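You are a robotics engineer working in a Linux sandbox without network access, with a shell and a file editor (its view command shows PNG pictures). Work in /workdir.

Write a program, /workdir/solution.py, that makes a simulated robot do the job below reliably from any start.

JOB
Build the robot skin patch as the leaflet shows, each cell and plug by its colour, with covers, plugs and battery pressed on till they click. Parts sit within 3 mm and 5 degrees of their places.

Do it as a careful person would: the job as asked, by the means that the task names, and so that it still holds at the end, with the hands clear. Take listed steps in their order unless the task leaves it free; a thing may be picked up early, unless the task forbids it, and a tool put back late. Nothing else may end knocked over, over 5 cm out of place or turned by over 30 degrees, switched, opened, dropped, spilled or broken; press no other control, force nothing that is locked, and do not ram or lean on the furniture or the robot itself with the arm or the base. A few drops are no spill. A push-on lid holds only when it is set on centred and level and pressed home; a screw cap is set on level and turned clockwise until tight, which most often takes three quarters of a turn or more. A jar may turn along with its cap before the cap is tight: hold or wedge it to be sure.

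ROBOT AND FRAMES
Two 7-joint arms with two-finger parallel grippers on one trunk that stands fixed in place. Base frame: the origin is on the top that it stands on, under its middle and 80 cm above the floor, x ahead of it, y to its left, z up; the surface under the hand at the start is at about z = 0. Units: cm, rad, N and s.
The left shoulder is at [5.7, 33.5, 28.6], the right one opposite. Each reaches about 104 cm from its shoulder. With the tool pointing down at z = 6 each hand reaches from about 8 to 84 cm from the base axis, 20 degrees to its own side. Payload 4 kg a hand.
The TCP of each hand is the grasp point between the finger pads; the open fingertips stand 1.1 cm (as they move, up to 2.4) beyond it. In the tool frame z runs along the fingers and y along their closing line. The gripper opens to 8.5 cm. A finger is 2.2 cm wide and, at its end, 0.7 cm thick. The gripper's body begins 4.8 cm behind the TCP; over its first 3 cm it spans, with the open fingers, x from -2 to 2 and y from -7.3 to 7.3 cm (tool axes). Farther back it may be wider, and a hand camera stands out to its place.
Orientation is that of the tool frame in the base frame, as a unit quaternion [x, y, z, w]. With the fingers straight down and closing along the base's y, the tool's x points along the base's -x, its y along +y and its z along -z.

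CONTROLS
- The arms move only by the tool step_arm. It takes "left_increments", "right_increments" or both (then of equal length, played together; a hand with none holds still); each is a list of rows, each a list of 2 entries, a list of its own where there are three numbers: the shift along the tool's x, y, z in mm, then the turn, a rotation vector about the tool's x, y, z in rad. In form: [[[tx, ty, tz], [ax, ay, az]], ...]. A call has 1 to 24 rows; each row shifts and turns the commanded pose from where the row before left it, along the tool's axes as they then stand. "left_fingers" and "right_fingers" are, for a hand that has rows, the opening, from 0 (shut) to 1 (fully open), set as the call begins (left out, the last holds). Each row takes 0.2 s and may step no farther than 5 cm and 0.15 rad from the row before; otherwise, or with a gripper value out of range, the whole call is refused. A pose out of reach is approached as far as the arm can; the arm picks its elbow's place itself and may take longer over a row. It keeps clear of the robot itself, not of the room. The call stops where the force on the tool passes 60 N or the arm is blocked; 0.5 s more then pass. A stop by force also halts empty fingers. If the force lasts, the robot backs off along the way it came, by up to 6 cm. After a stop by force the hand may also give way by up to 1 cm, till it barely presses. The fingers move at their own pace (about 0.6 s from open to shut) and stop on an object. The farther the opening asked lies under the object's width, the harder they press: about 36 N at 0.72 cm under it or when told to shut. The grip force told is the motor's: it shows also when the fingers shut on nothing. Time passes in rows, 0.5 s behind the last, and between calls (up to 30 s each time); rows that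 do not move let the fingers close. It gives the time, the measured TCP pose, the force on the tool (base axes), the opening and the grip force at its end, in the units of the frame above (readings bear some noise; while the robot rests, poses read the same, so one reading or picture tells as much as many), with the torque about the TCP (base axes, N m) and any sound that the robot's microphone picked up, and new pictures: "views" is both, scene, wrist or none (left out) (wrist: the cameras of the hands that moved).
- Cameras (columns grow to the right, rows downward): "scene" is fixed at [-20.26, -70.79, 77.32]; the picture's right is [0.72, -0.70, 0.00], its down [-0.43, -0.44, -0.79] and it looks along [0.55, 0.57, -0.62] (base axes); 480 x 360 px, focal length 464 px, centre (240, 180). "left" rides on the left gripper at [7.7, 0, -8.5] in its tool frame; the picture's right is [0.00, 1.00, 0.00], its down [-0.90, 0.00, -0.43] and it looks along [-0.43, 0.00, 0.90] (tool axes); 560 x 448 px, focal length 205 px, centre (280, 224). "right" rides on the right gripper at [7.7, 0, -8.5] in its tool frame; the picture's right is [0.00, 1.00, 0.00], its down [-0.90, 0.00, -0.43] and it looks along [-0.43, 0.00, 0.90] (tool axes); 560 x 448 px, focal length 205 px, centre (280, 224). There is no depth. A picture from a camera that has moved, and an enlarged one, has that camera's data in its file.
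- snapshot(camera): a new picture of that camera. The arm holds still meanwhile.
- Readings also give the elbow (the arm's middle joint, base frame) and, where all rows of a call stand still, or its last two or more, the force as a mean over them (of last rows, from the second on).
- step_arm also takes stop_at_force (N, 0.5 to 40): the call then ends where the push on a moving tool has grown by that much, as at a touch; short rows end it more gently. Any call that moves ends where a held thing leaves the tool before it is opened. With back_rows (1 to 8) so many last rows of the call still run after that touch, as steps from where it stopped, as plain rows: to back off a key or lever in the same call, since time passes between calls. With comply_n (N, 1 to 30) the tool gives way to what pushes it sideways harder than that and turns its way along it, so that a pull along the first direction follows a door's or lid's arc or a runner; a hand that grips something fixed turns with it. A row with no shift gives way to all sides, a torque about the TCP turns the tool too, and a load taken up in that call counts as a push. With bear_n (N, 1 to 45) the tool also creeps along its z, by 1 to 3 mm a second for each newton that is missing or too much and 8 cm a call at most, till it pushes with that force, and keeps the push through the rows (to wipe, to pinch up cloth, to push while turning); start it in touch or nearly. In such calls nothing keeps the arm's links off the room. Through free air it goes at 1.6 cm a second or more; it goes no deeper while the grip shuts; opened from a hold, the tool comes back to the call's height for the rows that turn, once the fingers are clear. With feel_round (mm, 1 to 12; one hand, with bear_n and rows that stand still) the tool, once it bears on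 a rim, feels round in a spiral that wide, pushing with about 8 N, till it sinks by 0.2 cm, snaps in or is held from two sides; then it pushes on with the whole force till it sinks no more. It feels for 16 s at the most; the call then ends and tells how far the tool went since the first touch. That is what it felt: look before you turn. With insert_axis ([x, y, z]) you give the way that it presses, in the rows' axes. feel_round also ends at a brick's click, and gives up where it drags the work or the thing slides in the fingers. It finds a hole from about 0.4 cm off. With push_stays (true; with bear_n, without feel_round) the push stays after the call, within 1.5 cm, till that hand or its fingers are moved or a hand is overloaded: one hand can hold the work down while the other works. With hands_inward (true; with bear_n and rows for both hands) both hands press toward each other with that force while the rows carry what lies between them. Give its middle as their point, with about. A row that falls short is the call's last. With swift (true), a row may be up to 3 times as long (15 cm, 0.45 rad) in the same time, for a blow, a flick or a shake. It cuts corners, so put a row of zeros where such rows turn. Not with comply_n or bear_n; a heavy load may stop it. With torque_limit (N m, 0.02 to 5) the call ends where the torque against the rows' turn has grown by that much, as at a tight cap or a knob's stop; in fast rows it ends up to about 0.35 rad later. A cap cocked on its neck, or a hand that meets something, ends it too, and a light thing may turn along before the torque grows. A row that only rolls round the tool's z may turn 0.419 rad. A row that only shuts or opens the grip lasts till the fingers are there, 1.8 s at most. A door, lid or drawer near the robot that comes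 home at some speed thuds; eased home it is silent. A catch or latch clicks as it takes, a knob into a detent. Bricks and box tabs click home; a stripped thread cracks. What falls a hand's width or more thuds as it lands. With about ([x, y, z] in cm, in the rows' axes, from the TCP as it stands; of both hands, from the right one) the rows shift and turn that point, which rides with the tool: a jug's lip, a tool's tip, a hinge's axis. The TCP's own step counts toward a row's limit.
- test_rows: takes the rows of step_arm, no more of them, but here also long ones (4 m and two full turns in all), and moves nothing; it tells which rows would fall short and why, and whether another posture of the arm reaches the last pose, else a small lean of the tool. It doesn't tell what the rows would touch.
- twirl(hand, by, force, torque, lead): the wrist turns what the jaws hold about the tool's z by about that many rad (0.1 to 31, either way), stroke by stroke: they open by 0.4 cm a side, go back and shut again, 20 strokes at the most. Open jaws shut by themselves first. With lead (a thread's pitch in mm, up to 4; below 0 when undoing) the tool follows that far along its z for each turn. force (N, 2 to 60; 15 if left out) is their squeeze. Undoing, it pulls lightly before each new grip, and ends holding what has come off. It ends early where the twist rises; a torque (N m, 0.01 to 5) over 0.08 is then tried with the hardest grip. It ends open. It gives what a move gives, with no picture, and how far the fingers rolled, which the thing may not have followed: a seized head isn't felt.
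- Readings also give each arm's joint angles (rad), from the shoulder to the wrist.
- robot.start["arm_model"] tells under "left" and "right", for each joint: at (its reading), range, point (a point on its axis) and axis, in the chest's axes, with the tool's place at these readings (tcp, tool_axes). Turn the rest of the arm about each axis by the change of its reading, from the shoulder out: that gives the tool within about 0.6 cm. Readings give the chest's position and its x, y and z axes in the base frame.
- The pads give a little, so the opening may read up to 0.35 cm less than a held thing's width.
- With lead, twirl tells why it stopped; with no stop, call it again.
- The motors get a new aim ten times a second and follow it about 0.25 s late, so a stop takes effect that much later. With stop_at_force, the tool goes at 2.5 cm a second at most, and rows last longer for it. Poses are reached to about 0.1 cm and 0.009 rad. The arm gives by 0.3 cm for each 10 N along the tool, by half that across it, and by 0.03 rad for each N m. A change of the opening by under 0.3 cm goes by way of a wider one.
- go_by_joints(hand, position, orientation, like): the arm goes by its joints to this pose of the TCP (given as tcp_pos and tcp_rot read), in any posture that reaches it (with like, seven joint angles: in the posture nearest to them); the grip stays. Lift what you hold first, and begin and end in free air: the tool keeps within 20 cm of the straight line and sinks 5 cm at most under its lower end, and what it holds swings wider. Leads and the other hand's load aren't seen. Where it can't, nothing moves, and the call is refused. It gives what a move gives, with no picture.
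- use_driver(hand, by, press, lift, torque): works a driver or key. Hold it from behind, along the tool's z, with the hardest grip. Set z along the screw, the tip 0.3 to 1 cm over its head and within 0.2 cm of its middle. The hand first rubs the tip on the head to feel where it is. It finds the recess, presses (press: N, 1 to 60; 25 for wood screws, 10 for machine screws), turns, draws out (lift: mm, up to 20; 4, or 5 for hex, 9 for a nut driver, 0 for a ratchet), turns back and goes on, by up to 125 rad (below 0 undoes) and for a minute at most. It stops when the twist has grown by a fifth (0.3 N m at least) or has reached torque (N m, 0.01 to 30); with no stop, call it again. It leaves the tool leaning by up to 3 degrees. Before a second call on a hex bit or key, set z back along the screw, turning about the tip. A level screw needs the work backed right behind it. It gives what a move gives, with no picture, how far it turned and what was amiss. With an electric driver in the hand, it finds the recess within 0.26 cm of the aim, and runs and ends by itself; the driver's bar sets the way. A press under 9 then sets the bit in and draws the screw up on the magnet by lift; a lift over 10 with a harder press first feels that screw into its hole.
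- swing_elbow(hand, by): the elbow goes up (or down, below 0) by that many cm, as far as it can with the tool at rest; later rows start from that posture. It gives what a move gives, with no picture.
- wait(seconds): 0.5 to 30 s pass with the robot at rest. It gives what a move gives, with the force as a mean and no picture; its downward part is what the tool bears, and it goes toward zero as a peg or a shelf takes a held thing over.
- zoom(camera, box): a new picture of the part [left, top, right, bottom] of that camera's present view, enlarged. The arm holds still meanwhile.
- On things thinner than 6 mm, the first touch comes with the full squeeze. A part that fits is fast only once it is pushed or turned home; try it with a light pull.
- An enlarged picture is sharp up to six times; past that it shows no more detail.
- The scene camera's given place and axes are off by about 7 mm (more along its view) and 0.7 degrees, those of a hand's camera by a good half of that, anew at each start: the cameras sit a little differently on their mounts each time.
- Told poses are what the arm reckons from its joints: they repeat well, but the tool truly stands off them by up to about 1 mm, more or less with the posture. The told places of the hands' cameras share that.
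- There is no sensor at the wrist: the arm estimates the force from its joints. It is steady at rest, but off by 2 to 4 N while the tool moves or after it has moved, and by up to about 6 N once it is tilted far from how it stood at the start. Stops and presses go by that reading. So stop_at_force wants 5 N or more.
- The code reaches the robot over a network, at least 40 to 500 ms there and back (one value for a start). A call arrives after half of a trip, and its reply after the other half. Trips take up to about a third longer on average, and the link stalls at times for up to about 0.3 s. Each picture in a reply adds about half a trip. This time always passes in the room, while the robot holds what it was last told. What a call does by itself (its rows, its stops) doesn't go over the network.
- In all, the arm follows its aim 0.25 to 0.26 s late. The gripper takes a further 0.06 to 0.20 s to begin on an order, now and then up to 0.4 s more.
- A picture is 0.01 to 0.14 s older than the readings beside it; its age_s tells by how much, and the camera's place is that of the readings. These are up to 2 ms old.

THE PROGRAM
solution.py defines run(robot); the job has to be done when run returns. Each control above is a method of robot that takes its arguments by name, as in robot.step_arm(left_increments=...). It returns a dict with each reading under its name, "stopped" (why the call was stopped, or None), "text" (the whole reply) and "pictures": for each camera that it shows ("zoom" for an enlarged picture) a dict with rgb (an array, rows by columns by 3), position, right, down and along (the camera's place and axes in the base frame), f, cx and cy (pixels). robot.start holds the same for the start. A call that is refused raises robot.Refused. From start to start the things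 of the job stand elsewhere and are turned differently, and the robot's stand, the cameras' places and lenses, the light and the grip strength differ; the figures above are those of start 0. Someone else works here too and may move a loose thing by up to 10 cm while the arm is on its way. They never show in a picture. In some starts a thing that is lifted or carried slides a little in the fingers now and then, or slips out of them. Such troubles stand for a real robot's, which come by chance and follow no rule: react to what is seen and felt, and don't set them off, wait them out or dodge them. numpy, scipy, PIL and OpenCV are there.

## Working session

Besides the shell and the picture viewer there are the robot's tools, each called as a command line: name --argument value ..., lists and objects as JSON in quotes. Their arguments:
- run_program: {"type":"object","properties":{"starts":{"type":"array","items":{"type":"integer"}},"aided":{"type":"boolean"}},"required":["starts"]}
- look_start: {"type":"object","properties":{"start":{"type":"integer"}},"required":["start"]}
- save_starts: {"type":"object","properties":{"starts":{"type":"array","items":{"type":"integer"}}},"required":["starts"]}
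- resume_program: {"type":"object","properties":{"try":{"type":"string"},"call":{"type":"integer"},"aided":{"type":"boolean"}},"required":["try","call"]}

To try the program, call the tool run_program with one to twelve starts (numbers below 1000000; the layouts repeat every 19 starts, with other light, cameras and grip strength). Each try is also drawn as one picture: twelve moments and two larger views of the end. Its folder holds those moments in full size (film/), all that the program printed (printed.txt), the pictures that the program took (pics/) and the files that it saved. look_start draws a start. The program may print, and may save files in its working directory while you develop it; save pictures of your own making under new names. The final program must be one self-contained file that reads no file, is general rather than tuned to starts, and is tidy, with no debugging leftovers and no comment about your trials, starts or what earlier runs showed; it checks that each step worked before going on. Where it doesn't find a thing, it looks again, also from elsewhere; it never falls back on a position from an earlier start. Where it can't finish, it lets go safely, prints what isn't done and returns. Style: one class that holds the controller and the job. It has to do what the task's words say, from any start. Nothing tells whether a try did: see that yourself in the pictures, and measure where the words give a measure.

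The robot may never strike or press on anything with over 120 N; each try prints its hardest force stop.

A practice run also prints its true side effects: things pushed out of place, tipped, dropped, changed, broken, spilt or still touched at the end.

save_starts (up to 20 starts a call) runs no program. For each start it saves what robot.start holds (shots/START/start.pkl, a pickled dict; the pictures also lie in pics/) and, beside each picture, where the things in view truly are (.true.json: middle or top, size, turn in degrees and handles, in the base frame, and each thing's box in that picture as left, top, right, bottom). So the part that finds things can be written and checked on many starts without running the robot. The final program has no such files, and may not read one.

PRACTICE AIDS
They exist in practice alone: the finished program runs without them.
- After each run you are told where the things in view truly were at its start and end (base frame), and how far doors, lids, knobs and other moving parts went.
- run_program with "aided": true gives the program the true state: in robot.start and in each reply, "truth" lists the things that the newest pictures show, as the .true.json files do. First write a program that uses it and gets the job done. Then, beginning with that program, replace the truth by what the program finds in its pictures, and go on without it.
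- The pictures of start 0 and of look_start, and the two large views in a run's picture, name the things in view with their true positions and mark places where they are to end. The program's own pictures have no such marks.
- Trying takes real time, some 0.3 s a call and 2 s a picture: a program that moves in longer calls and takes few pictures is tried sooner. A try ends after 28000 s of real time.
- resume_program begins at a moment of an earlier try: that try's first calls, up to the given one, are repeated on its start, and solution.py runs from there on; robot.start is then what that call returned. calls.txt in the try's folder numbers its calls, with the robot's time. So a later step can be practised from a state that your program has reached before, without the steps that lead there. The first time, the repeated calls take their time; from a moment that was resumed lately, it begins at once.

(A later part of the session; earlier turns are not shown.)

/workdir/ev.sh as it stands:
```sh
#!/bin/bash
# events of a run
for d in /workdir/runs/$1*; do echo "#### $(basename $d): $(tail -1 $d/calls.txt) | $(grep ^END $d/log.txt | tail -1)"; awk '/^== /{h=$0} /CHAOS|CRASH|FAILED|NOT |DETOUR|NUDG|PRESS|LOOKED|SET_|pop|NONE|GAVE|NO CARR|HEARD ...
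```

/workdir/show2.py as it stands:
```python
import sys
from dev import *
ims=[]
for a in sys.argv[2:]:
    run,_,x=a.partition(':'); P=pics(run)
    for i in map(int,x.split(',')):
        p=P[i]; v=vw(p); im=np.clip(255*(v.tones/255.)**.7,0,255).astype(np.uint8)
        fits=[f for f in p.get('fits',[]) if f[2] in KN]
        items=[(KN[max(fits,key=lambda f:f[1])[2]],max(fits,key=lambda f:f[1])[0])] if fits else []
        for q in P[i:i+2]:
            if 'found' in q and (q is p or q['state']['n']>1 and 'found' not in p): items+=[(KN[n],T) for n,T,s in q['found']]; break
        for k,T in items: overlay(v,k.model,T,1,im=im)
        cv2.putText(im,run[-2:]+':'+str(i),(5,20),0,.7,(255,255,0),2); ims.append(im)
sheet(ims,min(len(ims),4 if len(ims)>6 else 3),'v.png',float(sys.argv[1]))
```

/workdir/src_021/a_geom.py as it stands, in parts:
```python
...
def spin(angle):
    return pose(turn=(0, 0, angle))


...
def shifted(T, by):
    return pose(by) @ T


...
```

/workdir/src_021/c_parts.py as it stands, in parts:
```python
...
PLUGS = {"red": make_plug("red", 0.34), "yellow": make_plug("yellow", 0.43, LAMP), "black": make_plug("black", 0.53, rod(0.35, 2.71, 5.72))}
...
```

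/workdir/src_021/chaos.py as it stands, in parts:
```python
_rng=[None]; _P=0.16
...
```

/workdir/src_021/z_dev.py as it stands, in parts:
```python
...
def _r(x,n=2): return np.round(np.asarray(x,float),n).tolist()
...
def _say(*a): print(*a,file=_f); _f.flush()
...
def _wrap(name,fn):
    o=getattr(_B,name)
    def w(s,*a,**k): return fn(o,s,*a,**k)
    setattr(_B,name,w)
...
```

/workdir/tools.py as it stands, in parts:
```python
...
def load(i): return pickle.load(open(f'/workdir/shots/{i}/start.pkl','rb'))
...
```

```bash
cd /workdir && cp src/chaos.py src/chaos_drop.py && sed -i 's/_P=0.16/_P=0.06/' src/chaos.py && cat >> src/chaos.py <<'E'
_when=[None,0]
def _fill(o,s,slot):
    if _rng[0] is None: _rng[0]=np.random.default_rng(int(s.robot.start['pictures']['scene']['rgb'].sum()))
    rng=_rng[0]
    if _when[0] is None: _when[0]=int(rng.integers(1,21))
    _when[1]+=1
    if _when[1]==_when[0]:
        a=rng.uniform(0,6.3); d=rng.uniform(1,8)*np.array([.6*np.cos(a),np.sin(a),0]); t=rng.uniform(-.4,.4)
        for h in s.carriers: s.carriers[h]=shifted(s.carriers[h]@spin(t),d)
        _say(f"  CHAOS carrier belief moved {_r(d,1)} {np.degrees(t):.0f} before {slot.kind.name}")
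    return o(s,slot)
_wrap('fill',_fill)
_lied=[False]
def _seat(o,s,home):
    r=o(s,home)
    if r and s.load.kind in PLUGS.values() and not _lied[0] and _rng[0].random()<.25:
        _lied[0]=True; _say('  CHAOS seat misjudged'); return False
    return r
_wrap('seat',_seat)
E
./mk.sh chaos
```

```text
1710 solution.py
```

run_program --starts '[102,103,104,106,107,108,109,110,111,112,113,114]'

```text
start 102: the program ran to its end; ended at 1596 s after 859 calls; force stops 0; side effects: none; picture: runs/022_start102/film.png
truly, at the start (base frame, cm): skin carrier middle [28.0, 1.4, 1.0], turned -1.0 degrees; range cell middle [33.1, 35.3, 1.5], turned 95.0 degrees; force cell middle [38.0, 28.1, 1.5], turned -90.0 degrees; heat cell middle [39.2, 45.2, 1.5], turned 152.0 degrees; force cell middle [25.8, 45.2, 1.5], turned 67.0 degrees; force cell middle [31.2, 28.1, 1.5], turned -90.0 degrees; range cell middle [42.5, 38.7, 1.3], turned -171.0 degrees; heat cell middle [38.8, 16.1, 1.2], turned 93.0 degrees; skin hub middle [21.5, -27.6, 1.5], turned -46.0 degrees; cell cover middle [42.1, -18.9, 1.4], turned -179.0 degrees; cell cover middle [38.2, -25.0, 1.5], turned -90.0 degrees; cell cover middle [39.8, -33.8, 1.5], turned 145.0 degrees; cell cover middle [36.7, -41.2, 1.5], turned -121.0 degrees; cell cover middle [30.7, -18.0, 1.5], turned -90.0 degrees; cell cover middle [30.7, -25.0, 1.5], turned -90.0 degrees; cell cover middle [30.7, -32.0, 1.5], turned -90.0 degrees
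truly, at the end (base frame, cm): skin carrier middle [28.0, 1.4, 1.0], turned -1.0 degrees; range cell middle [24.0, 1.5, 2.3], turned 58.0 degrees; force cell middle [18.4, 1.7, 2.3], turned 178.0 degrees; heat cell middle [27.0, 6.3, 2.3], turned 118.0 degrees; force cell middle [21.4, 6.4, 2.3], turned -2.0 degrees; force cell middle [29.6, 1.3, 2.3], turned -121.0 degrees; range cell middle [21.1, -3.3, 2.3], turned -62.0 degrees; heat cell middle [26.7, -3.4, 2.3], turned 118.0 degrees; skin hub middle [37.2, 4.0, 2.3], turned -1.0 degrees; cell cover middle [29.6, 1.4, 2.4], turned 58.0 degrees; cell cover middle [21.3, 6.4, 2.4], turned 58.0 degrees; cell cover middle [21.1, -3.3, 2.4], turned 179.0 degrees; cell cover middle [26.7, -3.4, 2.4], turned -61.0 degrees; cell cover middle [24.0, 1.5, 2.4], turned -62.0 degrees; cell cover middle [26.9, 6.3, 2.4], turned -1.0 degrees; cell cover middle [18.4, 1.7, 2.4], turned -61.0 degrees
The skin patch is built.

start 103: the program ran to its end; ended at 1004 s after 590 calls; force stops 0; side effects: none; picture: runs/022_start103/film.png
truly, at the start (base frame, cm): skin carrier middle [31.0, 0.0, 1.0], turned -90.0 degrees; range cell middle [31.2, 34.9, 1.5], turned -90.0 degrees; force cell middle [38.0, 28.1, 1.5], turned -90.0 degrees; heat cell middle [36.2, 43.4, 1.5], turned -19.0 degrees; force cell middle [25.2, 46.7, 1.3], turned -168.0 degrees; force cell middle [32.4, 28.8, 1.5], turned -47.0 degrees; range cell middle [39.6, 33.4, 1.5], turned -2.0 degrees; heat cell middle [37.2, 18.8, 1.5], turned -54.0 degrees; skin hub middle [19.6, -31.4, 1.4], turned 79.0 degrees; cell cover middle [40.1, -21.2, 1.5], turned -81.0 degrees; cell cover middle [38.4, -27.7, 1.5], turned -87.0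 degrees; cell cover middle [38.7, -34.6, 1.5], turned -87.0 degrees; cell cover middle [31.5, -50.6, 0.9], turned -126.0 degrees; cell cover middle [32.1, -21.7, 1.5], turned 113.0 degrees; cell cover middle [30.9, -28.0, 1.5], turned -87.0 degrees; cell cover middle [32.6, -35.7, 1.5], turned 15.0 degrees
truly, at the end (base frame, cm): skin carrier middle [31.0, 0.0, 1.0], turned -90.0 degrees; range cell middle [26.2, 6.8, 2.3], turned -150.0 degrees; force cell middle [35.9, 6.8, 2.3], turned -150.0 degrees; heat cell middle [26.2, 1.2, 2.3], turned -90.0 degrees; force cell middle [31.0, 9.6, 2.3], turned 90.0 degrees; force cell middle [31.0, -1.6, 2.3], turned -90.0 degrees; range cell middle [31.0, 4.0, 2.3], turned -90.0 degrees; heat cell middle [35.9, 1.2, 2.3], turned -90.0 degrees; skin hub middle [33.9, -9.2, 2.3], turned -90.0 degrees; cell cover middle [26.1, 1.2, 2.4], turned -30.0 degrees; cell cover middle [35.8, 1.2, 2.4], turned -150.0 degrees; cell cover middle [35.8, 6.8, 2.4], turned -30.0 degrees; cell cover middle [26.1, 6.8, 2.4], turned -90.0 degrees; cell cover middle [31.0, 4.0, 2.4], turned 90.0 degrees; cell cover middle [31.0, -1.6, 2.4], turned -30.0 degrees; cell cover middle [31.0, 9.6, 2.4], turned 150.0 degrees
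The skin patch is built.

start 104: the program ran to its end; ended at 982 s after 584 calls; force stops 0; side effects: none; picture: runs/022_start104/film.png
truly, at the start (base frame, cm): skin carrier middle [25.5, 0.8, 1.0], turned -165.0 degrees; range cell middle [34.0, 35.0, 1.5], turned 35.0 degrees; force cell middle [39.3, 27.8, 1.5], turned -89.0 degrees; heat cell middle [39.1, 41.4, 1.5], turned -89.0 degrees; force cell middle [32.3, 41.3, 1.5], turned -89.0 degrees; force cell middle [32.5, 25.1, 1.5], turned -129.0 degrees; range cell middle [39.2, 34.6, 1.5], turned -89.0 degrees; heat cell middle [39.4, 21.0, 1.5], turned -89.0 degrees; skin hub middle [20.0, -29.2, 1.5], turned -75.0 degrees; cell cover middle [38.2, -18.0, 1.5], turned -90.0 degrees; cell cover middle [38.2, -25.0, 1.5], turned -90.0 degrees; cell cover middle [38.2, -32.0, 1.5], turned -90.0 degrees; cell cover middle [40.1, -42.0, 1.4], turned 113.0 degrees; cell cover middle [30.7, -18.0, 1.5], turned -90.0 degrees; cell cover middle [31.9, -26.2, 1.5], turned -176.0 degrees; cell cover middle [30.7, -32.0, 1.5], turned -90.0 degrees
truly, at the end (base frame, cm): skin carrier middle [25.5, 0.8, 1.0], turned -165.0 degrees; range cell middle [29.3, 1.8, 2.3], turned -45.0 degrees; force cell middle [33.3, -2.2, 2.3], turned -166.0 degrees; heat cell middle [25.4, 5.7, 2.3], turned 74.0 degrees; force cell middle [34.8, 3.2, 2.3], turned -165.0 degrees; force cell middle [24.0, 0.3, 2.3], turned 135.0 degrees; range cell middle [30.9, 7.1, 2.3], turned -166.0 degrees; heat cell middle [27.9, -3.7, 2.3], turned -166.0 degrees; skin hub middle [17.3, -4.3, 2.3], turned -165.0 degrees; cell cover middle [29.4, 1.8, 2.4], turned -105.0 degrees; cell cover middle [33.3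, -2.2, 2.4], turned -166.0 degrees; cell cover middle [30.8, 7.2, 2.4], turned 15.0 degrees; cell cover middle [25.4, 5.8, 2.4], turned -165.0 degrees; cell cover middle [23.9, 0.4, 2.4], turned -45.0 degrees; cell cover middle [27.9, -3.6, 2.4], turned -105.0 degrees; cell cover middle [34.8, 3.2, 2.4], turned -45.0 degrees
The skin patch is built.

start 106: the program ran to its end; ended at 1422 s after 665 calls; force stops 0; side effects: none; picture: runs/022_start106/film.png
truly, at the start (base frame, cm): skin carrier middle [23.2, -3.5, 1.0], turned -87.0 degrees; range cell middle [27.3, 33.3, 1.5], turned 22.0 degrees; force cell middle [31.4, 25.7, 1.5], turned 106.0 degrees; heat cell middle [33.0, 36.7, 1.5], turned -90.0 degrees; force cell middle [21.2, 39.4, 1.5], turned -45.0 degrees; force cell middle [23.6, 20.6, 1.5], turned 148.0 degrees; range cell middle [35.5, 31.3, 1.5], turned 156.0 degrees; heat cell middle [28.8, 18.8, 1.5], turned 176.0 degrees; skin hub middle [15.1, -24.4, 1.5], turned -94.0 degrees; cell cover middle [33.2, -23.0, 1.5], turned -90.0 degrees; cell cover middle [33.2, -30.0, 1.5], turned -90.0 degrees; cell cover middle [33.2, -37.0, 1.5], turned -90.0 degrees; cell cover middle [26.6, -56.5, 0.9], turned 155.0 degrees; cell cover middle [25.2, -21.4, 1.5], turned -127.0 degrees; cell cover middle [25.7, -30.0, 1.5], turned -90.0 degrees; cell cover middle [22.3, -37.6, 1.5], turned -158.0 degrees
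truly, at the end (base frame, cm): skin carrier middle [23.2, -3.5, 1.0], turned -87.0 degrees; range cell middle [18.0, 3.0, 2.3], turned -87.0 degrees; force cell middle [27.7, 3.5, 2.3], turned 93.0 degrees; heat cell middle [28.0, -2.1, 2.3], turned -147.0 degrees; force cell middle [23.3, -5.1, 2.3], turned 93.0 degrees; range cell middle [23.0, 0.5, 2.3], turned 153.0 degrees; heat cell middle [18.3, -2.6, 2.3], turned 153.0 degrees; skin hub middle [26.6, -12.5, 2.3], turned -87.0 degrees; cell cover middle [23.3, -5.1, 2.4], turned -87.0 degrees; cell cover middle [27.7, 3.6, 2.4], turned -87.0 degrees; cell cover middle [18.3, -2.6, 2.4], turned -87.0 degrees; cell cover middle [23.0, 0.5, 2.4], turned -87.0 degrees; cell cover middle [28.0, -2.0, 2.4], turned -87.0 degrees; terminator plug middle [23.0, -12.7, 3.7], turned 130.0 degrees; lamp plug middle [26.3, -12.5, 4.1], turned 148.0 degrees; aerial plug middle [29.8, -12.4, 5.2], turned 86.0 degrees
The skin patch is built.

start 107: the program ran to its end; ended at 1194 s after 616 calls; force stops 0; side effects: none; picture: runs/022_start107/film.png
truly, at the start (base frame, cm): skin carrier middle [31.0, 0.4, 1.0], turned -91.0 degrees; range cell middle [31.2, 34.9, 1.5], turned -90.0 degrees; force cell middle [41.1, 29.1, 1.5], turned 169.0 degrees; heat cell middle [41.9, 43.6, 1.4], turned 133.0 degrees; force cell middle [32.9, 40.4, 1.5], turned -6.0 degrees; force cell middle [31.2, 28.1, 1.5], turned -90.0 degrees; range cell middle [41.2, 35.8, 1.5], turned 10.0 degrees; heat cell middle [35.3, 22.8, 1.5], turned -79.0 degrees; skin hub middle [20.9, -20.0, 1.5], turned -89.0 degrees; cell cover middle [38.2, -18.0, 1.5], turned -90.0 degrees; cell cover middle [38.2, -25.0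, 1.5], turned -90.0 degrees; cell cover middle [39.9, -32.5, 1.5], turned 85.0 degrees; cell cover middle [38.0, -50.8, 0.9], turned -174.0 degrees; cell cover middle [30.7, -18.0, 1.5], turned -90.0 degrees; cell cover middle [32.3, -25.9, 1.5], turned 0.0 degrees; cell cover middle [30.7, -32.0, 1.5], turned -90.0 degrees
truly, at the end (base frame, cm): skin carrier middle [31.0, 0.4, 1.0], turned -91.0 degrees; range cell middle [31.1, 4.4, 2.3], turned -91.0 degrees; force cell middle [36.0, 7.2, 2.3], turned 149.0 degrees; heat cell middle [26.2, 1.7, 2.3], turned -91.0 degrees; force cell middle [31.3, 10.0, 2.3], turned -91.0 degrees; force cell middle [31.0, -1.2, 2.3], turned -151.0 degrees; range cell middle [26.3, 7.3, 2.3], turned -91.0 degrees; heat cell middle [35.9, 1.5, 2.3], turned -91.0 degrees; skin hub middle [33.7, -8.9, 2.3], turned -91.0 degrees; cell cover middle [31.0, -1.2, 2.4], turned -91.0 degrees; cell cover middle [36.0, 7.1, 2.4], turned -31.0 degrees; cell cover middle [26.2, 1.7, 2.4], turned -91.0 degrees; cell cover middle [31.1, 4.4, 2.4], turned -31.0 degrees; cell cover middle [35.9, 1.5, 2.4], turned -91.0 degrees; cell cover middle [31.2, 10.0, 2.4], turned 29.0 degrees; terminator plug middle [30.1, -8.8, 3.7], turned 62.0 degrees
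The skin patch is built.

start 108: the program ran to its end; ended at 1197 s after 630 calls; force stops 0; side effects: none; picture: runs/022_start108/film.png
truly, at the start (base frame, cm): skin carrier middle [31.4, -4.6, 1.0], turned -91.0 degrees; range cell middle [29.0, 33.1, 1.5], turned -164.0 degrees; force cell middle [37.3, 24.7, 1.5], turned 70.0 degrees; heat cell middle [40.3, 37.6, 1.5], turned 159.0 degrees; force cell middle [30.1, 39.2, 1.5], turned -53.0 degrees; force cell middle [26.7, 18.9, 1.5], turned -99.0 degrees; range cell middle [38.0, 29.9, 1.5], turned -90.0 degrees; heat cell middle [39.4, 12.8, 1.5], turned 171.0 degrees; skin hub middle [21.0, -25.1, 1.5], turned -22.0 degrees; cell cover middle [38.2, -23.0, 1.5], turned -90.0 degrees; cell cover middle [38.2, -30.0, 1.5], turned -90.0 degrees; cell cover middle [38.2, -37.0, 1.5], turned -90.0 degrees; cell cover middle [27.3, -54.0, 0.9], turned -106.0 degrees; cell cover middle [30.7, -23.0, 1.5], turned -90.0 degrees; cell cover middle [30.7, -30.0, 1.5], turned -90.0 degrees; cell cover middle [27.2, -37.6, 1.5], turned -9.0 degrees
truly, at the end (base frame, cm): skin carrier middle [31.4, -4.6, 1.0], turned -91.0 degrees; range cell middle [31.5, -0.7, 2.3], turned 149.0 degrees; force cell middle [36.4, 2.1, 2.3], turned 29.0 degrees; heat cell middle [26.6, -3.4, 2.3], turned 149.0 degrees; force cell middle [31.6, 5.0, 2.3], turned -151.0 degrees; force cell middle [31.4, -6.2, 2.3], turned -151.0 degrees; range cell middle [26.7, 2.2, 2.3], turned 89.0 degrees; heat cell middle [36.3, -3.5, 2.3], turned 149.0 degrees; skin hub middle [34.0, -13.9, 2.3], turned -91.0 degrees; cell cover middle [31.4, -6.2, 2.4], turned -91.0 degrees; cell cover middle [36.4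, 2.1, 2.4], turned -91.0 degrees; cell cover middle [26.6, -3.3, 2.4], turned -31.0 degrees; cell cover middle [26.7, 2.3, 2.4], turned -91.0 degrees; cell cover middle [31.5, -0.6, 2.4], turned -91.0 degrees; cell cover middle [36.3, -3.5, 2.4], turned -91.0 degrees; cell cover middle [31.6, 5.0, 2.4], turned 149.0 degrees
The skin patch is built.

start 109: the program ran to its end; ended at 939 s after 580 calls; force stops 0; side effects: none; picture: runs/022_start109/film.png
truly, at the start (base frame, cm): skin carrier middle [27.0, -9.1, 1.0], turned -84.0 degrees; range cell middle [31.2, 24.9, 1.5], turned -90.0 degrees; force cell middle [40.3, 17.8, 1.5], turned -115.0 degrees; heat cell middle [42.8, 35.1, 1.3], turned 83.0 degrees; force cell middle [25.4, 37.1, 1.2], turned -150.0 degrees; force cell middle [31.2, 18.1, 1.5], turned -90.0 degrees; range cell middle [38.0, 24.9, 1.5], turned -90.0 degrees; heat cell middle [35.5, 8.8, 1.5], turned -68.0 degrees; skin hub middle [23.8, -33.4, 1.5], turned -176.0 degrees; cell cover middle [38.2, -28.0, 1.5], turned -90.0 degrees; cell cover middle [38.2, -35.0, 1.5], turned -90.0 degrees; cell cover middle [38.2, -42.0, 1.5], turned -90.0 degrees; cell cover middle [34.7, -54.3, 1.3], turned -23.0 degrees; cell cover middle [30.7, -28.0, 1.5], turned -90.0 degrees; cell cover middle [30.7, -35.0, 1.5], turned -90.0 degrees; cell cover middle [30.7, -42.0, 1.5], turned -90.0 degrees
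truly, at the end (base frame, cm): skin carrier middle [27.1, -9.1, 1.0], turned -84.0 degrees; range cell middle [26.6, -5.1, 2.3], turned -144.0 degrees; force cell middle [31.2, -1.8, 2.3], turned -144.0 degrees; heat cell middle [22.1, -8.4, 2.3], turned -24.0 degrees; force cell middle [26.0, 0.4, 2.3], turned 156.0 degrees; force cell middle [27.2, -10.7, 2.3], turned -84.0 degrees; range cell middle [21.5, -2.8, 2.3], turned 156.0 degrees; heat cell middle [31.7, -7.4, 2.3], turned -84.0 degrees; skin hub middle [30.9, -17.9, 2.3], turned -84.0 degrees; cell cover middle [27.2, -10.7, 2.4], turned -84.0 degrees; cell cover middle [31.2, -1.8, 2.4], turned 36.0 degrees; cell cover middle [21.5, -2.8, 2.4], turned -84.0 degrees; cell cover middle [22.1, -8.4, 2.4], turned 96.0 degrees; cell cover middle [26.6, -5.1, 2.4], turned -24.0 degrees; cell cover middle [31.8, -7.4, 2.4], turned -84.0 degrees; cell cover middle [26.0, 0.5, 2.4], turned 36.0 degrees
The skin patch is built.

start 110: the program ran to its end; ended at 1185 s after 662 calls; force stops 0; side effects: none; picture: runs/022_start110/film.png
truly, at the start (base frame, cm): skin carrier middle [23.3, -5.1, 1.0], turned -93.0 degrees; range cell middle [31.2, 29.9, 1.5], turned -90.0 degrees; force cell middle [40.8, 24.9, 1.5], turned -59.0 degrees; heat cell middle [42.9, 38.5, 1.2], turned 35.0 degrees; force cell middle [35.9, 35.5, 1.5], turned -81.0 degrees; force cell middle [29.9, 21.7, 1.5], turned -61.0 degrees; range cell middle [38.0, 29.9, 1.5], turned -90.0 degrees; heat cell middle [38.0, 16.3, 1.5], turned -90.0 degrees; skin hub middle [19.4, -28.9, 1.4], turned 120.0 degrees; cell cover middle [38.2, -23.0, 1.5], turned -90.0 degrees; cell cover middle [38.2, -30.0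, 1.5], turned -90.0 degrees; cell cover middle [40.7, -36.4, 1.5], turned 179.0 degrees; cell cover middle [37.5, -47.0, 1.5], turned -9.0 degrees; cell cover middle [31.9, -22.9, 1.5], turned 90.0 degrees; cell cover middle [30.7, -30.0, 1.5], turned -90.0 degrees; cell cover middle [30.9, -39.0, 1.5], turned -98.0 degrees
truly, at the end (base frame, cm): skin carrier middle [23.3, -5.1, 1.0], turned -93.0 degrees; range cell middle [23.5, -1.1, 2.3], turned -153.0 degrees; force cell middle [28.5, 1.4, 2.3], turned -93.0 degrees; heat cell middle [18.5, -3.7, 2.3], turned 27.0 degrees; force cell middle [23.8, 4.5, 2.3], turned -93.0 degrees; force cell middle [23.2, -6.7, 2.3], turned -93.0 degrees; range cell middle [18.8, 1.9, 2.3], turned -153.0 degrees; heat cell middle [28.2, -4.2, 2.3], turned -153.0 degrees; skin hub middle [25.6, -14.4, 2.3], turned -93.0 degrees; cell cover middle [23.2, -6.7, 2.4], turned -93.0 degrees; cell cover middle [28.5, 1.4, 2.4], turned -93.0 degrees; cell cover middle [18.8, 1.9, 2.4], turned -153.0 degrees; cell cover middle [18.5, -3.7, 2.4], turned 27.0 degrees; cell cover middle [23.5, -1.1, 2.4], turned 147.0 degrees; cell cover middle [28.2, -4.1, 2.4], turned -93.0 degrees; cell cover middle [23.8, 4.5, 2.4], turned 27.0 degrees
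The skin patch is built.

start 111: the program ran to its end; ended at 1384 s after 763 calls; force stops 0; side effects: none; picture: runs/022_start111/film.png
truly, at the start (base frame, cm): skin carrier middle [23.4, -3.0, 1.0], turned -93.0 degrees; range cell middle [27.7, 29.5, 1.5], turned -69.0 degrees; force cell middle [33.0, 23.1, 1.5], turned -90.0 degrees; heat cell middle [36.1, 36.6, 1.5], turned -1.0 degrees; force cell middle [29.2, 39.8, 1.5], turned 115.0 degrees; force cell middle [26.2, 23.1, 1.5], turned -90.0 degrees; range cell middle [33.0, 29.9, 1.5], turned -90.0 degrees; heat cell middle [31.6, 17.7, 1.5], turned 78.0 degrees; cell cover middle [33.2, -23.0, 1.5], turned -90.0 degrees; cell cover middle [34.7, -30.0, 1.5], turned 79.0 degrees; cell cover middle [33.2, -37.0, 1.5], turned -90.0 degrees; cell cover middle [31.0, -54.9, 0.9], turned 45.0 degrees; cell cover middle [25.7, -23.0, 1.5], turned -90.0 degrees; cell cover middle [25.7, -30.0, 1.5], turned -90.0 degrees; cell cover middle [25.7, -37.0, 1.5], turned -90.0 degrees; terminator plug middle [23.2, 41.5, 1.4], turned -110.0 degrees
truly, at the end (base frame, cm): skin carrier middle [23.4, -3.0, 1.0], turned -93.0 degrees; range cell middle [23.6, 1.0, 2.3], turned -153.0 degrees; force cell middle [28.6, 3.5, 2.3], turned -153.0 degrees; heat cell middle [18.6, -1.6, 2.3], turned 27.0 degrees; force cell middle [23.9, 6.5, 2.3], turned 27.0 degrees; force cell middle [23.3, -4.7, 2.3], turned -153.0 degrees; range cell middle [18.9, 4.0, 2.3], turned -153.0 degrees; heat cell middle [28.3, -2.1, 2.3], turned 87.0 degrees; skin hub middle [25.7, -12.4, 2.3], turned -93.0 degrees; cell cover middle [23.3, -4.6, 2.4], turned -93.0 degrees; cell cover middle [28.6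, 3.5, 2.4], turned 87.0 degrees; cell cover middle [18.9, 4.0, 2.4], turned -33.0 degrees; cell cover middle [18.6, -1.6, 2.4], turned 147.0 degrees; cell cover middle [23.6, 1.0, 2.4], turned -93.0 degrees; cell cover middle [28.3, -2.1, 2.4], turned -93.0 degrees; cell cover middle [23.9, 6.6, 2.4], turned 27.0 degrees
The skin patch is built.

start 112: the program ran to its end; ended at 988 s after 605 calls; force stops 0; side effects: none; picture: runs/022_start112/film.png
truly, at the start (base frame, cm): skin carrier middle [27.2, 2.7, 1.0], turned -86.0 degrees; range cell middle [31.2, 34.9, 1.5], turned -90.0 degrees; force cell middle [38.0, 28.1, 1.5], turned -90.0 degrees; heat cell middle [39.8, 43.1, 1.5], turned -20.0 degrees; force cell middle [28.4, 46.1, 1.4], turned -121.0 degrees; force cell middle [29.0, 23.3, 1.5], turned -2.0 degrees; range cell middle [38.0, 34.9, 1.5], turned -90.0 degrees; heat cell middle [35.1, 21.7, 1.5], turned 77.0 degrees; skin hub middle [22.3, -24.9, 1.5], turned -43.0 degrees; cell cover middle [40.2, -19.5, 1.5], turned -95.0 degrees; cell cover middle [39.6, -26.5, 1.5], turned -95.0 degrees; cell cover middle [40.6, -35.7, 1.5], turned -104.0 degrees; cell cover middle [30.5, -49.5, 0.9], turned -69.0 degrees; cell cover middle [32.7, -18.9, 1.5], turned -95.0 degrees; cell cover middle [32.1, -25.8, 1.5], turned -95.0 degrees; cell cover middle [31.5, -32.8, 1.5], turned -95.0 degrees
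truly, at the end (base frame, cm): skin carrier middle [27.2, 2.7, 1.0], turned -86.0 degrees; range cell middle [27.0, 6.7, 2.3], turned 154.0 degrees; force cell middle [31.6, 9.8, 2.3], turned -147.0 degrees; heat cell middle [32.0, 4.2, 2.3], turned -86.0 degrees; force cell middle [26.6, 12.3, 2.3], turned 154.0 degrees; force cell middle [27.3, 1.1, 2.3], turned -26.0 degrees; range cell middle [21.9, 9.1, 2.3], turned -147.0 degrees; heat cell middle [22.3, 3.5, 2.3], turned 34.0 degrees; skin hub middle [30.6, -6.3, 2.3], turned -86.0 degrees; cell cover middle [27.3, 1.1, 2.4], turned -86.0 degrees; cell cover middle [31.6, 9.8, 2.4], turned -26.0 degrees; cell cover middle [21.9, 9.1, 2.4], turned -86.0 degrees; cell cover middle [22.3, 3.6, 2.4], turned 34.0 degrees; cell cover middle [26.9, 6.7, 2.4], turned -86.0 degrees; cell cover middle [32.0, 4.2, 2.4], turned -146.0 degrees; terminator plug middle [27.0, -6.6, 3.7], turned 83.0 degrees
The skin patch is built.

start 113: the program ran to its end; ended at 1016 s after 595 calls; force stops 0; side effects: none; picture: runs/022_start113/film.png
truly, at the start (base frame, cm): skin carrier middle [29.8, 4.8, 1.0], turned -91.0 degrees; range cell middle [31.2, 39.9, 1.5], turned -90.0 degrees; force cell middle [41.0, 33.6, 1.5], turned -12.0 degrees; heat cell middle [42.3, 49.9, 1.3], turned 58.0 degrees; force cell middle [31.2, 46.7, 1.5], turned -90.0 degrees; force cell middle [32.6, 35.0, 1.5], turned -157.0 degrees; range cell middle [42.1, 38.8, 1.4], turned 179.0 degrees; heat cell middle [34.7, 24.2, 1.5], turned -74.0 degrees; skin hub middle [20.0, -19.6, 1.5], turned 81.0 degrees; cell cover middle [38.2, -13.0, 1.5], turned -90.0 degrees; cell cover middle [38.2, -20.0, 1.5],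 turned -90.0 degrees; cell cover middle [38.2, -27.0, 1.5], turned -90.0 degrees; cell cover middle [39.3, -38.2, 1.4], turned 165.0 degrees; cell cover middle [30.7, -13.0, 1.5], turned -90.0 degrees; cell cover middle [30.7, -20.0, 1.5], turned -90.0 degrees; cell cover middle [30.7, -27.0, 1.5], turned -90.0 degrees
truly, at the end (base frame, cm): skin carrier middle [29.8, 4.8, 1.0], turned -91.0 degrees; range cell middle [29.9, 8.7, 2.3], turned -91.0 degrees; force cell middle [29.7, 3.2, 2.3], turned -151.0 degrees; heat cell middle [25.0, 6.1, 2.3], turned -151.0 degrees; force cell middle [30.0, 14.3, 2.3], turned -151.0 degrees; force cell middle [34.7, 11.5, 2.3], turned 149.0 degrees; range cell middle [25.1, 11.6, 2.3], turned -31.0 degrees; heat cell middle [34.7, 5.9, 2.3], turned -151.0 degrees; skin hub middle [32.4, -4.5, 2.3], turned -91.0 degrees; cell cover middle [29.8, 3.2, 2.4], turned -91.0 degrees; cell cover middle [34.8, 11.5, 2.4], turned -91.0 degrees; cell cover middle [25.1, 11.7, 2.4], turned -91.0 degrees; cell cover middle [25.0, 6.1, 2.4], turned -91.0 degrees; cell cover middle [29.9, 8.8, 2.4], turned -91.0 degrees; cell cover middle [34.7, 5.9, 2.4], turned -151.0 degrees; cell cover middle [30.0, 14.4, 2.4], turned 29.0 degrees
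The skin patch is built.

start 114: the program ran to its end; ended at 949 s after 568 calls; force stops 0; side effects: none; picture: runs/022_start114/film.png
truly, at the start (base frame, cm): skin carrier middle [28.1, 2.6, 1.0], turned -90.0 degrees; range cell middle [27.5, 33.3, 1.5], turned 5.0 degrees; force cell middle [38.4, 29.1, 1.5], turned -90.0 degrees; heat cell middle [33.7, 46.0, 1.5], turned -104.0 degrees; force cell middle [27.7, 41.9, 1.5], turned -175.0 degrees; force cell middle [29.2, 27.9, 1.5], turned -89.0 degrees; range cell middle [38.3, 35.9, 1.5], turned -90.0 degrees; heat cell middle [33.3, 21.7, 1.5], turned -97.0 degrees; skin hub middle [22.7, -24.7, 1.5], turned -7.0 degrees; cell cover middle [40.8, -17.8, 1.4], turned -12.0 degrees; cell cover middle [37.3, -26.6, 1.5], turned -94.0 degrees; cell cover middle [38.6, -34.8, 1.5], turned -70.0 degrees; cell cover middle [36.0, -43.1, 1.5], turned 67.0 degrees; cell cover middle [30.3, -19.1, 1.5], turned -94.0 degrees; cell cover middle [29.8, -26.1, 1.5], turned -94.0 degrees; cell cover middle [29.3, -33.1, 1.5], turned -94.0 degrees
truly, at the end (base frame, cm): skin carrier middle [28.1, 2.6, 1.0], turned -90.0 degrees; range cell middle [28.1, 6.5, 2.3], turned -30.0 degrees; force cell middle [33.0, 9.4, 2.3], turned -150.0 degrees; heat cell middle [23.3, 3.7, 2.3], turned 150.0 degrees; force cell middle [28.1, 12.1, 2.3], turned 90.0 degrees; force cell middle [28.2, 0.9, 2.3], turned -150.0 degrees; range cell middle [23.2, 9.3, 2.3], turned -150.0 degrees; heat cell middle [33.0, 3.8, 2.3], turned -150.0 degrees; skin hub middle [31.0, -6.6, 2.3], turned -90.0 degrees; cell cover middle [28.1, 1.0, 2.4], turned 150.0 degrees; cell cover middle [32.9, 9.4,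 2.4], turned -30.0 degrees; cell cover middle [23.2, 9.3, 2.4], turned -90.0 degrees; cell cover middle [23.3, 3.7, 2.4], turned 151.0 degrees; cell cover middle [28.1, 6.6, 2.4], turned -90.0 degrees; cell cover middle [33.0, 3.8, 2.4], turned -150.0 degrees; terminator plug middle [27.4, -6.6, 3.7], turned -119.0 degrees
The skin patch is built.
```

```bash
cd /workdir; ./ev.sh 022 130 | grep -v "TRAVEL FAILED\|CARRY NONE\|SET_DOWN\|LOOKED\|DETOUR" | cut -c1-130; for s in runs/022_*; do echo -n "${s: -3}: "; grep -o "snap\|pop\|thud\|crack" $s/log.txt | sort | uniq -c | tr '\n' ' '; done; echo
```

```text
#### 022_start102: 859 1596.3 s step_arm | END battery True try 1 cpu 351 real 2579
== cover [-1.2, -4.8] c358
  CHAOS cover at [29.9, -21.0, 5.9] tilt 32 oncarrier [2.0, -22.4]
  CHAOS carrier belief moved [0.6, 6.9, 0.0] 15 before cover
== cover [-1.2, -4.8] c382
== cover [-1.2, -4.8] c399
== cover [-1.2, -4.8] c416
  NO CARRIER
== red plug [9.2, -0.8] c518
  CHAOS red plug at [29.7, 15.8, 6.7] tilt 8 oncarrier [1.3, 14.2]
== yellow plug [9.2, 2.6] c563
  CHAOS yellow plug at [37.2, 3.7, 9.0] tilt 0 oncarrier [9.2, 2.6]
SURVEYED ('left', 28, -4)
SURVEYED ('right', 28, -4)
SURVEYED ('right', 22, 7)
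SURVEYED ('left', 22, 7)
== yellow plug [9.2, 2.6] c642
SURVEYED ('left', 28, -4)
SURVEYED ('right', 28, -4)
SURVEYED ('right', 22, 7)
SURVEYED ('left', 22, 7)
SURVEYED ('left', 35, 3)
SURVEYED ('right', 35, 3)
== yellow plug [9.2, 2.6] c719
SURVEYED ('right', 28, -4)
SURVEYED ('left', 28, -4)
SURVEYED ('left', 22, 7)
  CHAOS seat misjudged
== black plug [9.2, 6.0] c786
  CHAOS black plug at [28.2, 15.4, 6.1] tilt 0 oncarrier [-0.2, 14.0]
#### 022_start103: 590 1003.9 s step_arm | END battery True try 1 cpu 134 real 1800
== cover [-6.8, -4.8] c324
  CHAOS carrier belief moved [-4.2, 0.3, 0.0] 4 before cover
== cover [-1.2, -4.8] c346
    c357 r t565.4 3 [40.09, -21.19, 6.03] F[-0.6, -0.5, 0.6] w0.0  STOP stopped in row 3 (right hand): the held thing left the too
  PICK FAILED
== cover [-1.2, -4.8] c359
  NO CARRIER
== red plug [9.2, -0.8] c463
  CHAOS seat misjudged
== yellow plug [9.2, 2.6] c496
#### 022_start104: 584 982.3 s step_arm | END battery True try 1 cpu 122 real 1707
== purple cell [-6.8, -4.8] c166
  CHAOS carrier belief moved [1.6, 0.1, 0.0] 9 before orange cell
== orange cell [-1.2, -4.8] c189
  NO CARRIER
== cover [-4.0, 0.0] c273
  PICK FAILED
== cover [-6.8, -4.8] c393
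  CHAOS cover at [37.0, -25.9, 5.1] tilt 0 oncarrier [-4.5, 28.7]
#### 022_start106: 660 1421.9 s step_arm | END battery True try 1 cpu 134 real 2396
== purple cell [-6.8, -4.8] c171
  CHAOS purple cell at [18.5, 10.1, 9.7] tilt 56 oncarrier [-14.3, -4.3]
== purple cell [-6.8, -4.8] c193
== purple cell [-6.8, -4.8] c212
== purple cell [-6.8, -4.8] c257
== cover [1.6, 0.0] c333
  CHAOS carrier belief moved [-3.3, 1.7, 0.0] 11 before cover
== cover [-1.2, 4.8] c354
  NO CARRIER
== yellow plug [9.2, 2.6] c568
  CHAOS seat misjudged
== battery [9.2, -6.8] c628
    c651 l t1395.5 6 [17.71, -13.02, 4.64] F[-0.6, -2.4, 1.6] w4.39 {'bear_n': 14, 'feel_round': 3} STOP stopped in row 6 (left ha
#### 022_start107: 616 1193.5 s step_arm | END battery True try 1 cpu 142 real 2127
== cover [-1.2, 4.8] c263
  CHAOS cover at [32.9, -12.6, 6.2] tilt 48 oncarrier [13.2, 1.7]
== cover [-9.6, 0.0] c329
  CHAOS carrier belief moved [2.4, 3.9, 0.0] 10 before cover
== cover [-6.8, -4.8] c350
  NO CARRIER
== red plug [9.2, -0.8] c477
  CHAOS seat misjudged
    c509 l t976.1 6 [30.57, -6.92, 5.42] F[1.5, -2.4, 2.7] w1.68 {'bear_n': 14, 'feel_round': 3} STOP stopped in row 6 (left hand)
== yellow plug [9.2, 2.6] c511
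== black plug [9.2, 6.0] c549
SURVEYED ('left', 28, -4)
#### 022_start108: 630 1196.6 s step_arm | END battery True try 2 cpu 141 real 2064
== purple cell [-4.0, 0.0] c51
  CHAOS purple cell at [33.4, 8.6, 6.0] tilt 0 oncarrier [-13.2, 1.7]
  CHAOS carrier belief moved [-3.0, -0.9, 0.0] -15 before purple cell
== purple cell [-4.0, 0.0] c72
== purple cell [-4.0, 0.0] c90
  NO CARRIER
== green cell [-6.8, 4.8] c191
  CHAOS green cell at [36.8, 13.4, 5.3] tilt 0 oncarrier [-18.1, 5.0]
== battery [9.2, -6.8] c583
    c597 l t1128.7 12 [23.91, -15.22, 9.33] F[1.0, 1.1, 0.9] w0.0  STOP stopped in row 12 (left hand): the held thing left the too
#### 022_start109: 580 939.4 s step_arm | END battery True try 1 cpu 115 real 1695
== green cell [-9.6, 0.0] c143
  CHAOS green cell at [25.3, 34.3, 5.3] tilt 10 oncarrier [-43.2, 3.0]
== green cell [-9.6, 0.0] c164
  CHAOS carrier belief moved [2.8, -1.0, 0.0] 20 before purple cell
== purple cell [-6.8, -4.8] c187
  NO CARRIER
== orange cell [-1.2, -4.8] c265
  PICK FAILED
#### 022_start110: 657 1184.5 s step_arm | END battery True try 1 cpu 131 real 2033
== cover [-1.2, -4.8] c350
  CHAOS cover at [27.8, -23.6, 5.5] tilt 0 oncarrier [18.2, 5.6]
== cover [-1.2, -4.8] c371
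  CHAOS carrier belief moved [0.0, 6.8, 0.0] 11 before cover
== cover [-1.2, -4.8] c392
== cover [-1.2, -4.8] c409
  NO CARRIER
== red plug [9.2, -0.8] c524
  CHAOS red plug at [21.0, 4.6, 8.2] tilt 37 oncarrier [-9.9, -3.7]
== yellow plug [9.2, 2.6] c568
  CHAOS seat misjudged
#### 022_start111: 758 1383.6 s step_arm | END battery True try 3 cpu 213 real 2321
== purple cell [-6.8, -4.8] c171
  CHAOS carrier belief moved [-2.1, 1.3, 0.0] 14 before orange cell
== orange cell [-1.2, -4.8] c194
  CHAOS orange cell at [15.6, -0.5, 7.6] tilt 32 oncarrier [-2.6, -5.6]
== orange cell [-1.2, -4.8] c216
  NO CARRIER
== orange cell [-1.2, -4.8] c268
  NOT SEATED
  NOT SEATED
  GAVE UP orange cell
== yellow plug [9.2, 2.6] c535
  CHAOS yellow plug at [24.1, 12.1, 8.4] tilt 63 oncarrier [-16.0, -1.4]
== yellow plug [9.2, 2.6] c556
== yellow plug [9.2, 2.6] c575
  CHAOS yellow plug at [27.7, -4.2, 7.2] tilt 65 oncarrier [-0.6, 5.0]
SURVEYED ('left', 28, -4)
SURVEYED ('right', 28, -4)
== yellow plug [9.2, 2.6] c642
== battery [9.2, -6.8] c693
  CHAOS battery at [19.7, -14.2, 8.3] tilt 41 oncarrier [10.8, -3.0]
== battery [9.2, -6.8] c715
#### 022_start112: 605 988.2 s step_arm | END battery True try 1 cpu 121 real 1724
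  CHAOS carrier belief moved [0.7, 1.5, 0.0] 9 before purple cell
== purple cell [-4.0, 0.0] c51
  NO CARRIER
== green cell [-6.8, 4.8] c176
    c188 l t355.1 9 [34.16, 16.81, 8.2] F[1.6, 2.2, 0.2] w0.0  STOP stopped in row 7 (left hand): the held thing left the tool 
== black plug [9.2, 6.0] c512
  CHAOS black plug at [29.7, 10.1, 6.5] tilt 35 oncarrier [-6.8, 3.9]
== black plug [9.2, 6.0] c534
#### 022_start113: 595 1016.1 s step_arm | END battery True try 1 cpu 135 real 1772
== green cell [1.6, 0.0] c72
  PICK FAILED
== green cell [1.6, 0.0] c86
  CHAOS carrier belief moved [1.8, 1.3, 0.0] -6 before orange cell
== orange cell [-1.2, 4.8] c110
  NO CARRIER
== green cell [-6.8, 4.8] c182
  CHAOS green cell at [30.0, 27.0, 6.8] tilt 58 oncarrier [-22.5, -0.9]
== cover [-4.0, 0.0] c302
  CHAOS cover at [29.8, -1.4, 5.8] tilt 32 oncarrier [6.6, -0.0]
#### 022_start114: 568 948.9 s step_arm | END battery True try 1 cpu 110 real 1710
== cover [-6.8, 4.8] c281
  PICK FAILED
== cover [-9.6, 0.0] c314
  CHAOS carrier belief moved [3.5, -4.9, 0.0] -9 before cover
== cover [-6.8, -4.8] c335
  NO CARRIER
== yellow plug [9.2, 2.6] c482
  CHAOS seat misjudged
102:      11 snap 103:      11 snap 104:      11 snap 106:      11 snap 107:      11 snap 108:      11 snap 109:      11 snap 110:      11 snap 111:      11 snap 112:      11 snap 113:      11 snap 114:      11 snap 
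```

```bash
cd /workdir && awk '/== yellow plug \[9.2, 2.6\] c563/{f=1} /== black plug/{f=0} f' runs/022_start102/log.txt | grep -v "^    c[0-9]* [lr] " | awk '/zoom/{z=$3; next} {print z, $0}' | grep -v "fit " | cut -c1-260
```

```text
 == yellow plug [9.2, 2.6] c563
#163   seen yellow plug [21.3, 25.5, 2.4] t0 s0.59; holder [24.1, 24.5, 1.0] t0 s0.32
#163   plan left 1.0 w1.7 pick [21.84, 25.12, 4.42] tilt 27.3 yaw -34.4 place [37.25, 3.05, 6.05] tilt 27.0 yaw -91.8 level 1>1
#164   CHAOS yellow plug at [37.2, 3.7, 9.0] tilt 0 oncarrier [9.2, 2.6]
#164   TRAVEL FAILED [37.25, 3.05, 11.05] tilt 27.0 yaw -91.8 [0.9, 0.7, -0.0, 1.5, 0.3, 1.3, 0.5]
#164   CARRY NONE
#166   seen 
#166   LOOKED AROUND [37.3, 3.7, 12.0]
#166   SET_DOWN
#166 END yellow plug False try 1 cpu 152 real 1756
#171   seen black plug [23.7, 19.5, 2.4] t1 s0.53; holder [24.1, 38.7, 1.0] t0 s0.34; holder [24.0, 31.6, 1.0] t0 s0.49; holder [24.1, 24.6, 1.0] t0 s0.41
#171 SURVEYED ('left', 28, -4)
#176   seen battery [24.3, -16.0, 1.5] t1 s0.61
#176 SURVEYED ('right', 28, -4)
#181   seen battery [24.3, -15.9, 1.6] t2 s0.63
#181 SURVEYED ('right', 22, 7)
#186   seen black plug [23.7, 19.4, 2.4] t1 s0.45; holder [24.1, 38.7, 1.0] t0 s0.34; holder [24.0, 31.5, 1.0] t0 s0.50; holder [24.0, 24.6, 1.0] t0 s0.37; yellow plug [37.6, 3.6, 3.0] t89 s0.36
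#186 SURVEYED ('left', 22, 7)
#186 == yellow plug [9.2, 2.6] c642
#188   seen 
#190   seen 
#190   LOOKED AROUND [37.6, 3.6, 3.0]
#190 END yellow plug False try 2 cpu 224 real 2014
#195   seen black plug [23.7, 19.5, 2.3] t1 s0.48; holder [24.2, 38.6, 1.0] t0 s0.31; holder [24.0, 31.6, 1.0] t0 s0.53; holder [24.1, 24.5, 1.0] t0 s0.38
#195 SURVEYED ('left', 28, -4)
#200   seen battery [24.3, -15.9, 1.6] t0 s0.58
#200 SURVEYED ('right', 28, -4)
#205   seen battery [24.3, -15.9, 1.5] t1 s0.66
#205 SURVEYED ('right', 22, 7)
#210   seen black plug [23.7, 19.4, 2.3] t1 s0.40; holder [23.9, 38.4, 1.0] t0 s0.35; holder [24.0, 31.5, 1.0] t0 s0.50; holder [24.0, 24.6, 1.0] t0 s0.36
#210 SURVEYED ('left', 22, 7)
#215   seen black plug [23.7, 19.5, 2.3] t1 s0.58; holder [23.9, 38.4, 1.0] t0 s0.33; holder [23.9, 31.6, 1.0] t0 s0.44; holder [23.9, 24.6, 1.0] t0 s0.41
#215 SURVEYED ('left', 35, 3)
#220   seen 
#220 SURVEYED ('right', 35, 3)
#220 == yellow plug [9.2, 2.6] c719
#225   seen battery [24.3, -16.0, 1.6] t1 s0.59
#225 SURVEYED ('right', 28, -4)
#230   seen black plug [23.7, 19.5, 2.4] t0 s0.53; holder [23.9, 38.4, 1.0] t0 s0.34; holder [24.0, 31.5, 1.0] t0 s0.50; holder [24.1, 24.5, 1.0] t0 s0.39
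#230 SURVEYED ('left', 28, -4)
#235   seen black plug [23.7, 19.5, 2.4] t0 s0.44; holder [23.9, 38.4, 1.0] t0 s0.36; holder [24.0, 31.5, 1.0] t0 s0.46; holder [24.0, 24.5, 1.0] t0 s0.36; yellow plug [37.6, 3.7, 2.9] t90 s0.35
#235 SURVEYED ('left', 22, 7)
#237   seen yellow plug [37.6, 4.2, 4.9] t17 s0.48
#237   plan left 0.6 w1.7 pick [37.95, 4.66, 6.73] tilt 17.0 yaw -66.6 place [37.27, 3.71, 5.92] tilt 0.0 yaw -76.8 level 1>1
#241   seat ok togo [-0.03, -0.06, 0.09] clicks 9
#241   CHAOS seat misjudged
#244   seat ok togo [-0.04, 0.18, 0.11] clicks 9
#244 END yellow plug True try 3 cpu 336 real 2478
```

```bash
cd /workdir && OMP_NUM_THREADS=1 python show2.py 0.9 022_start102:165,166,187,188,236,237
```

```text
(no output)
```

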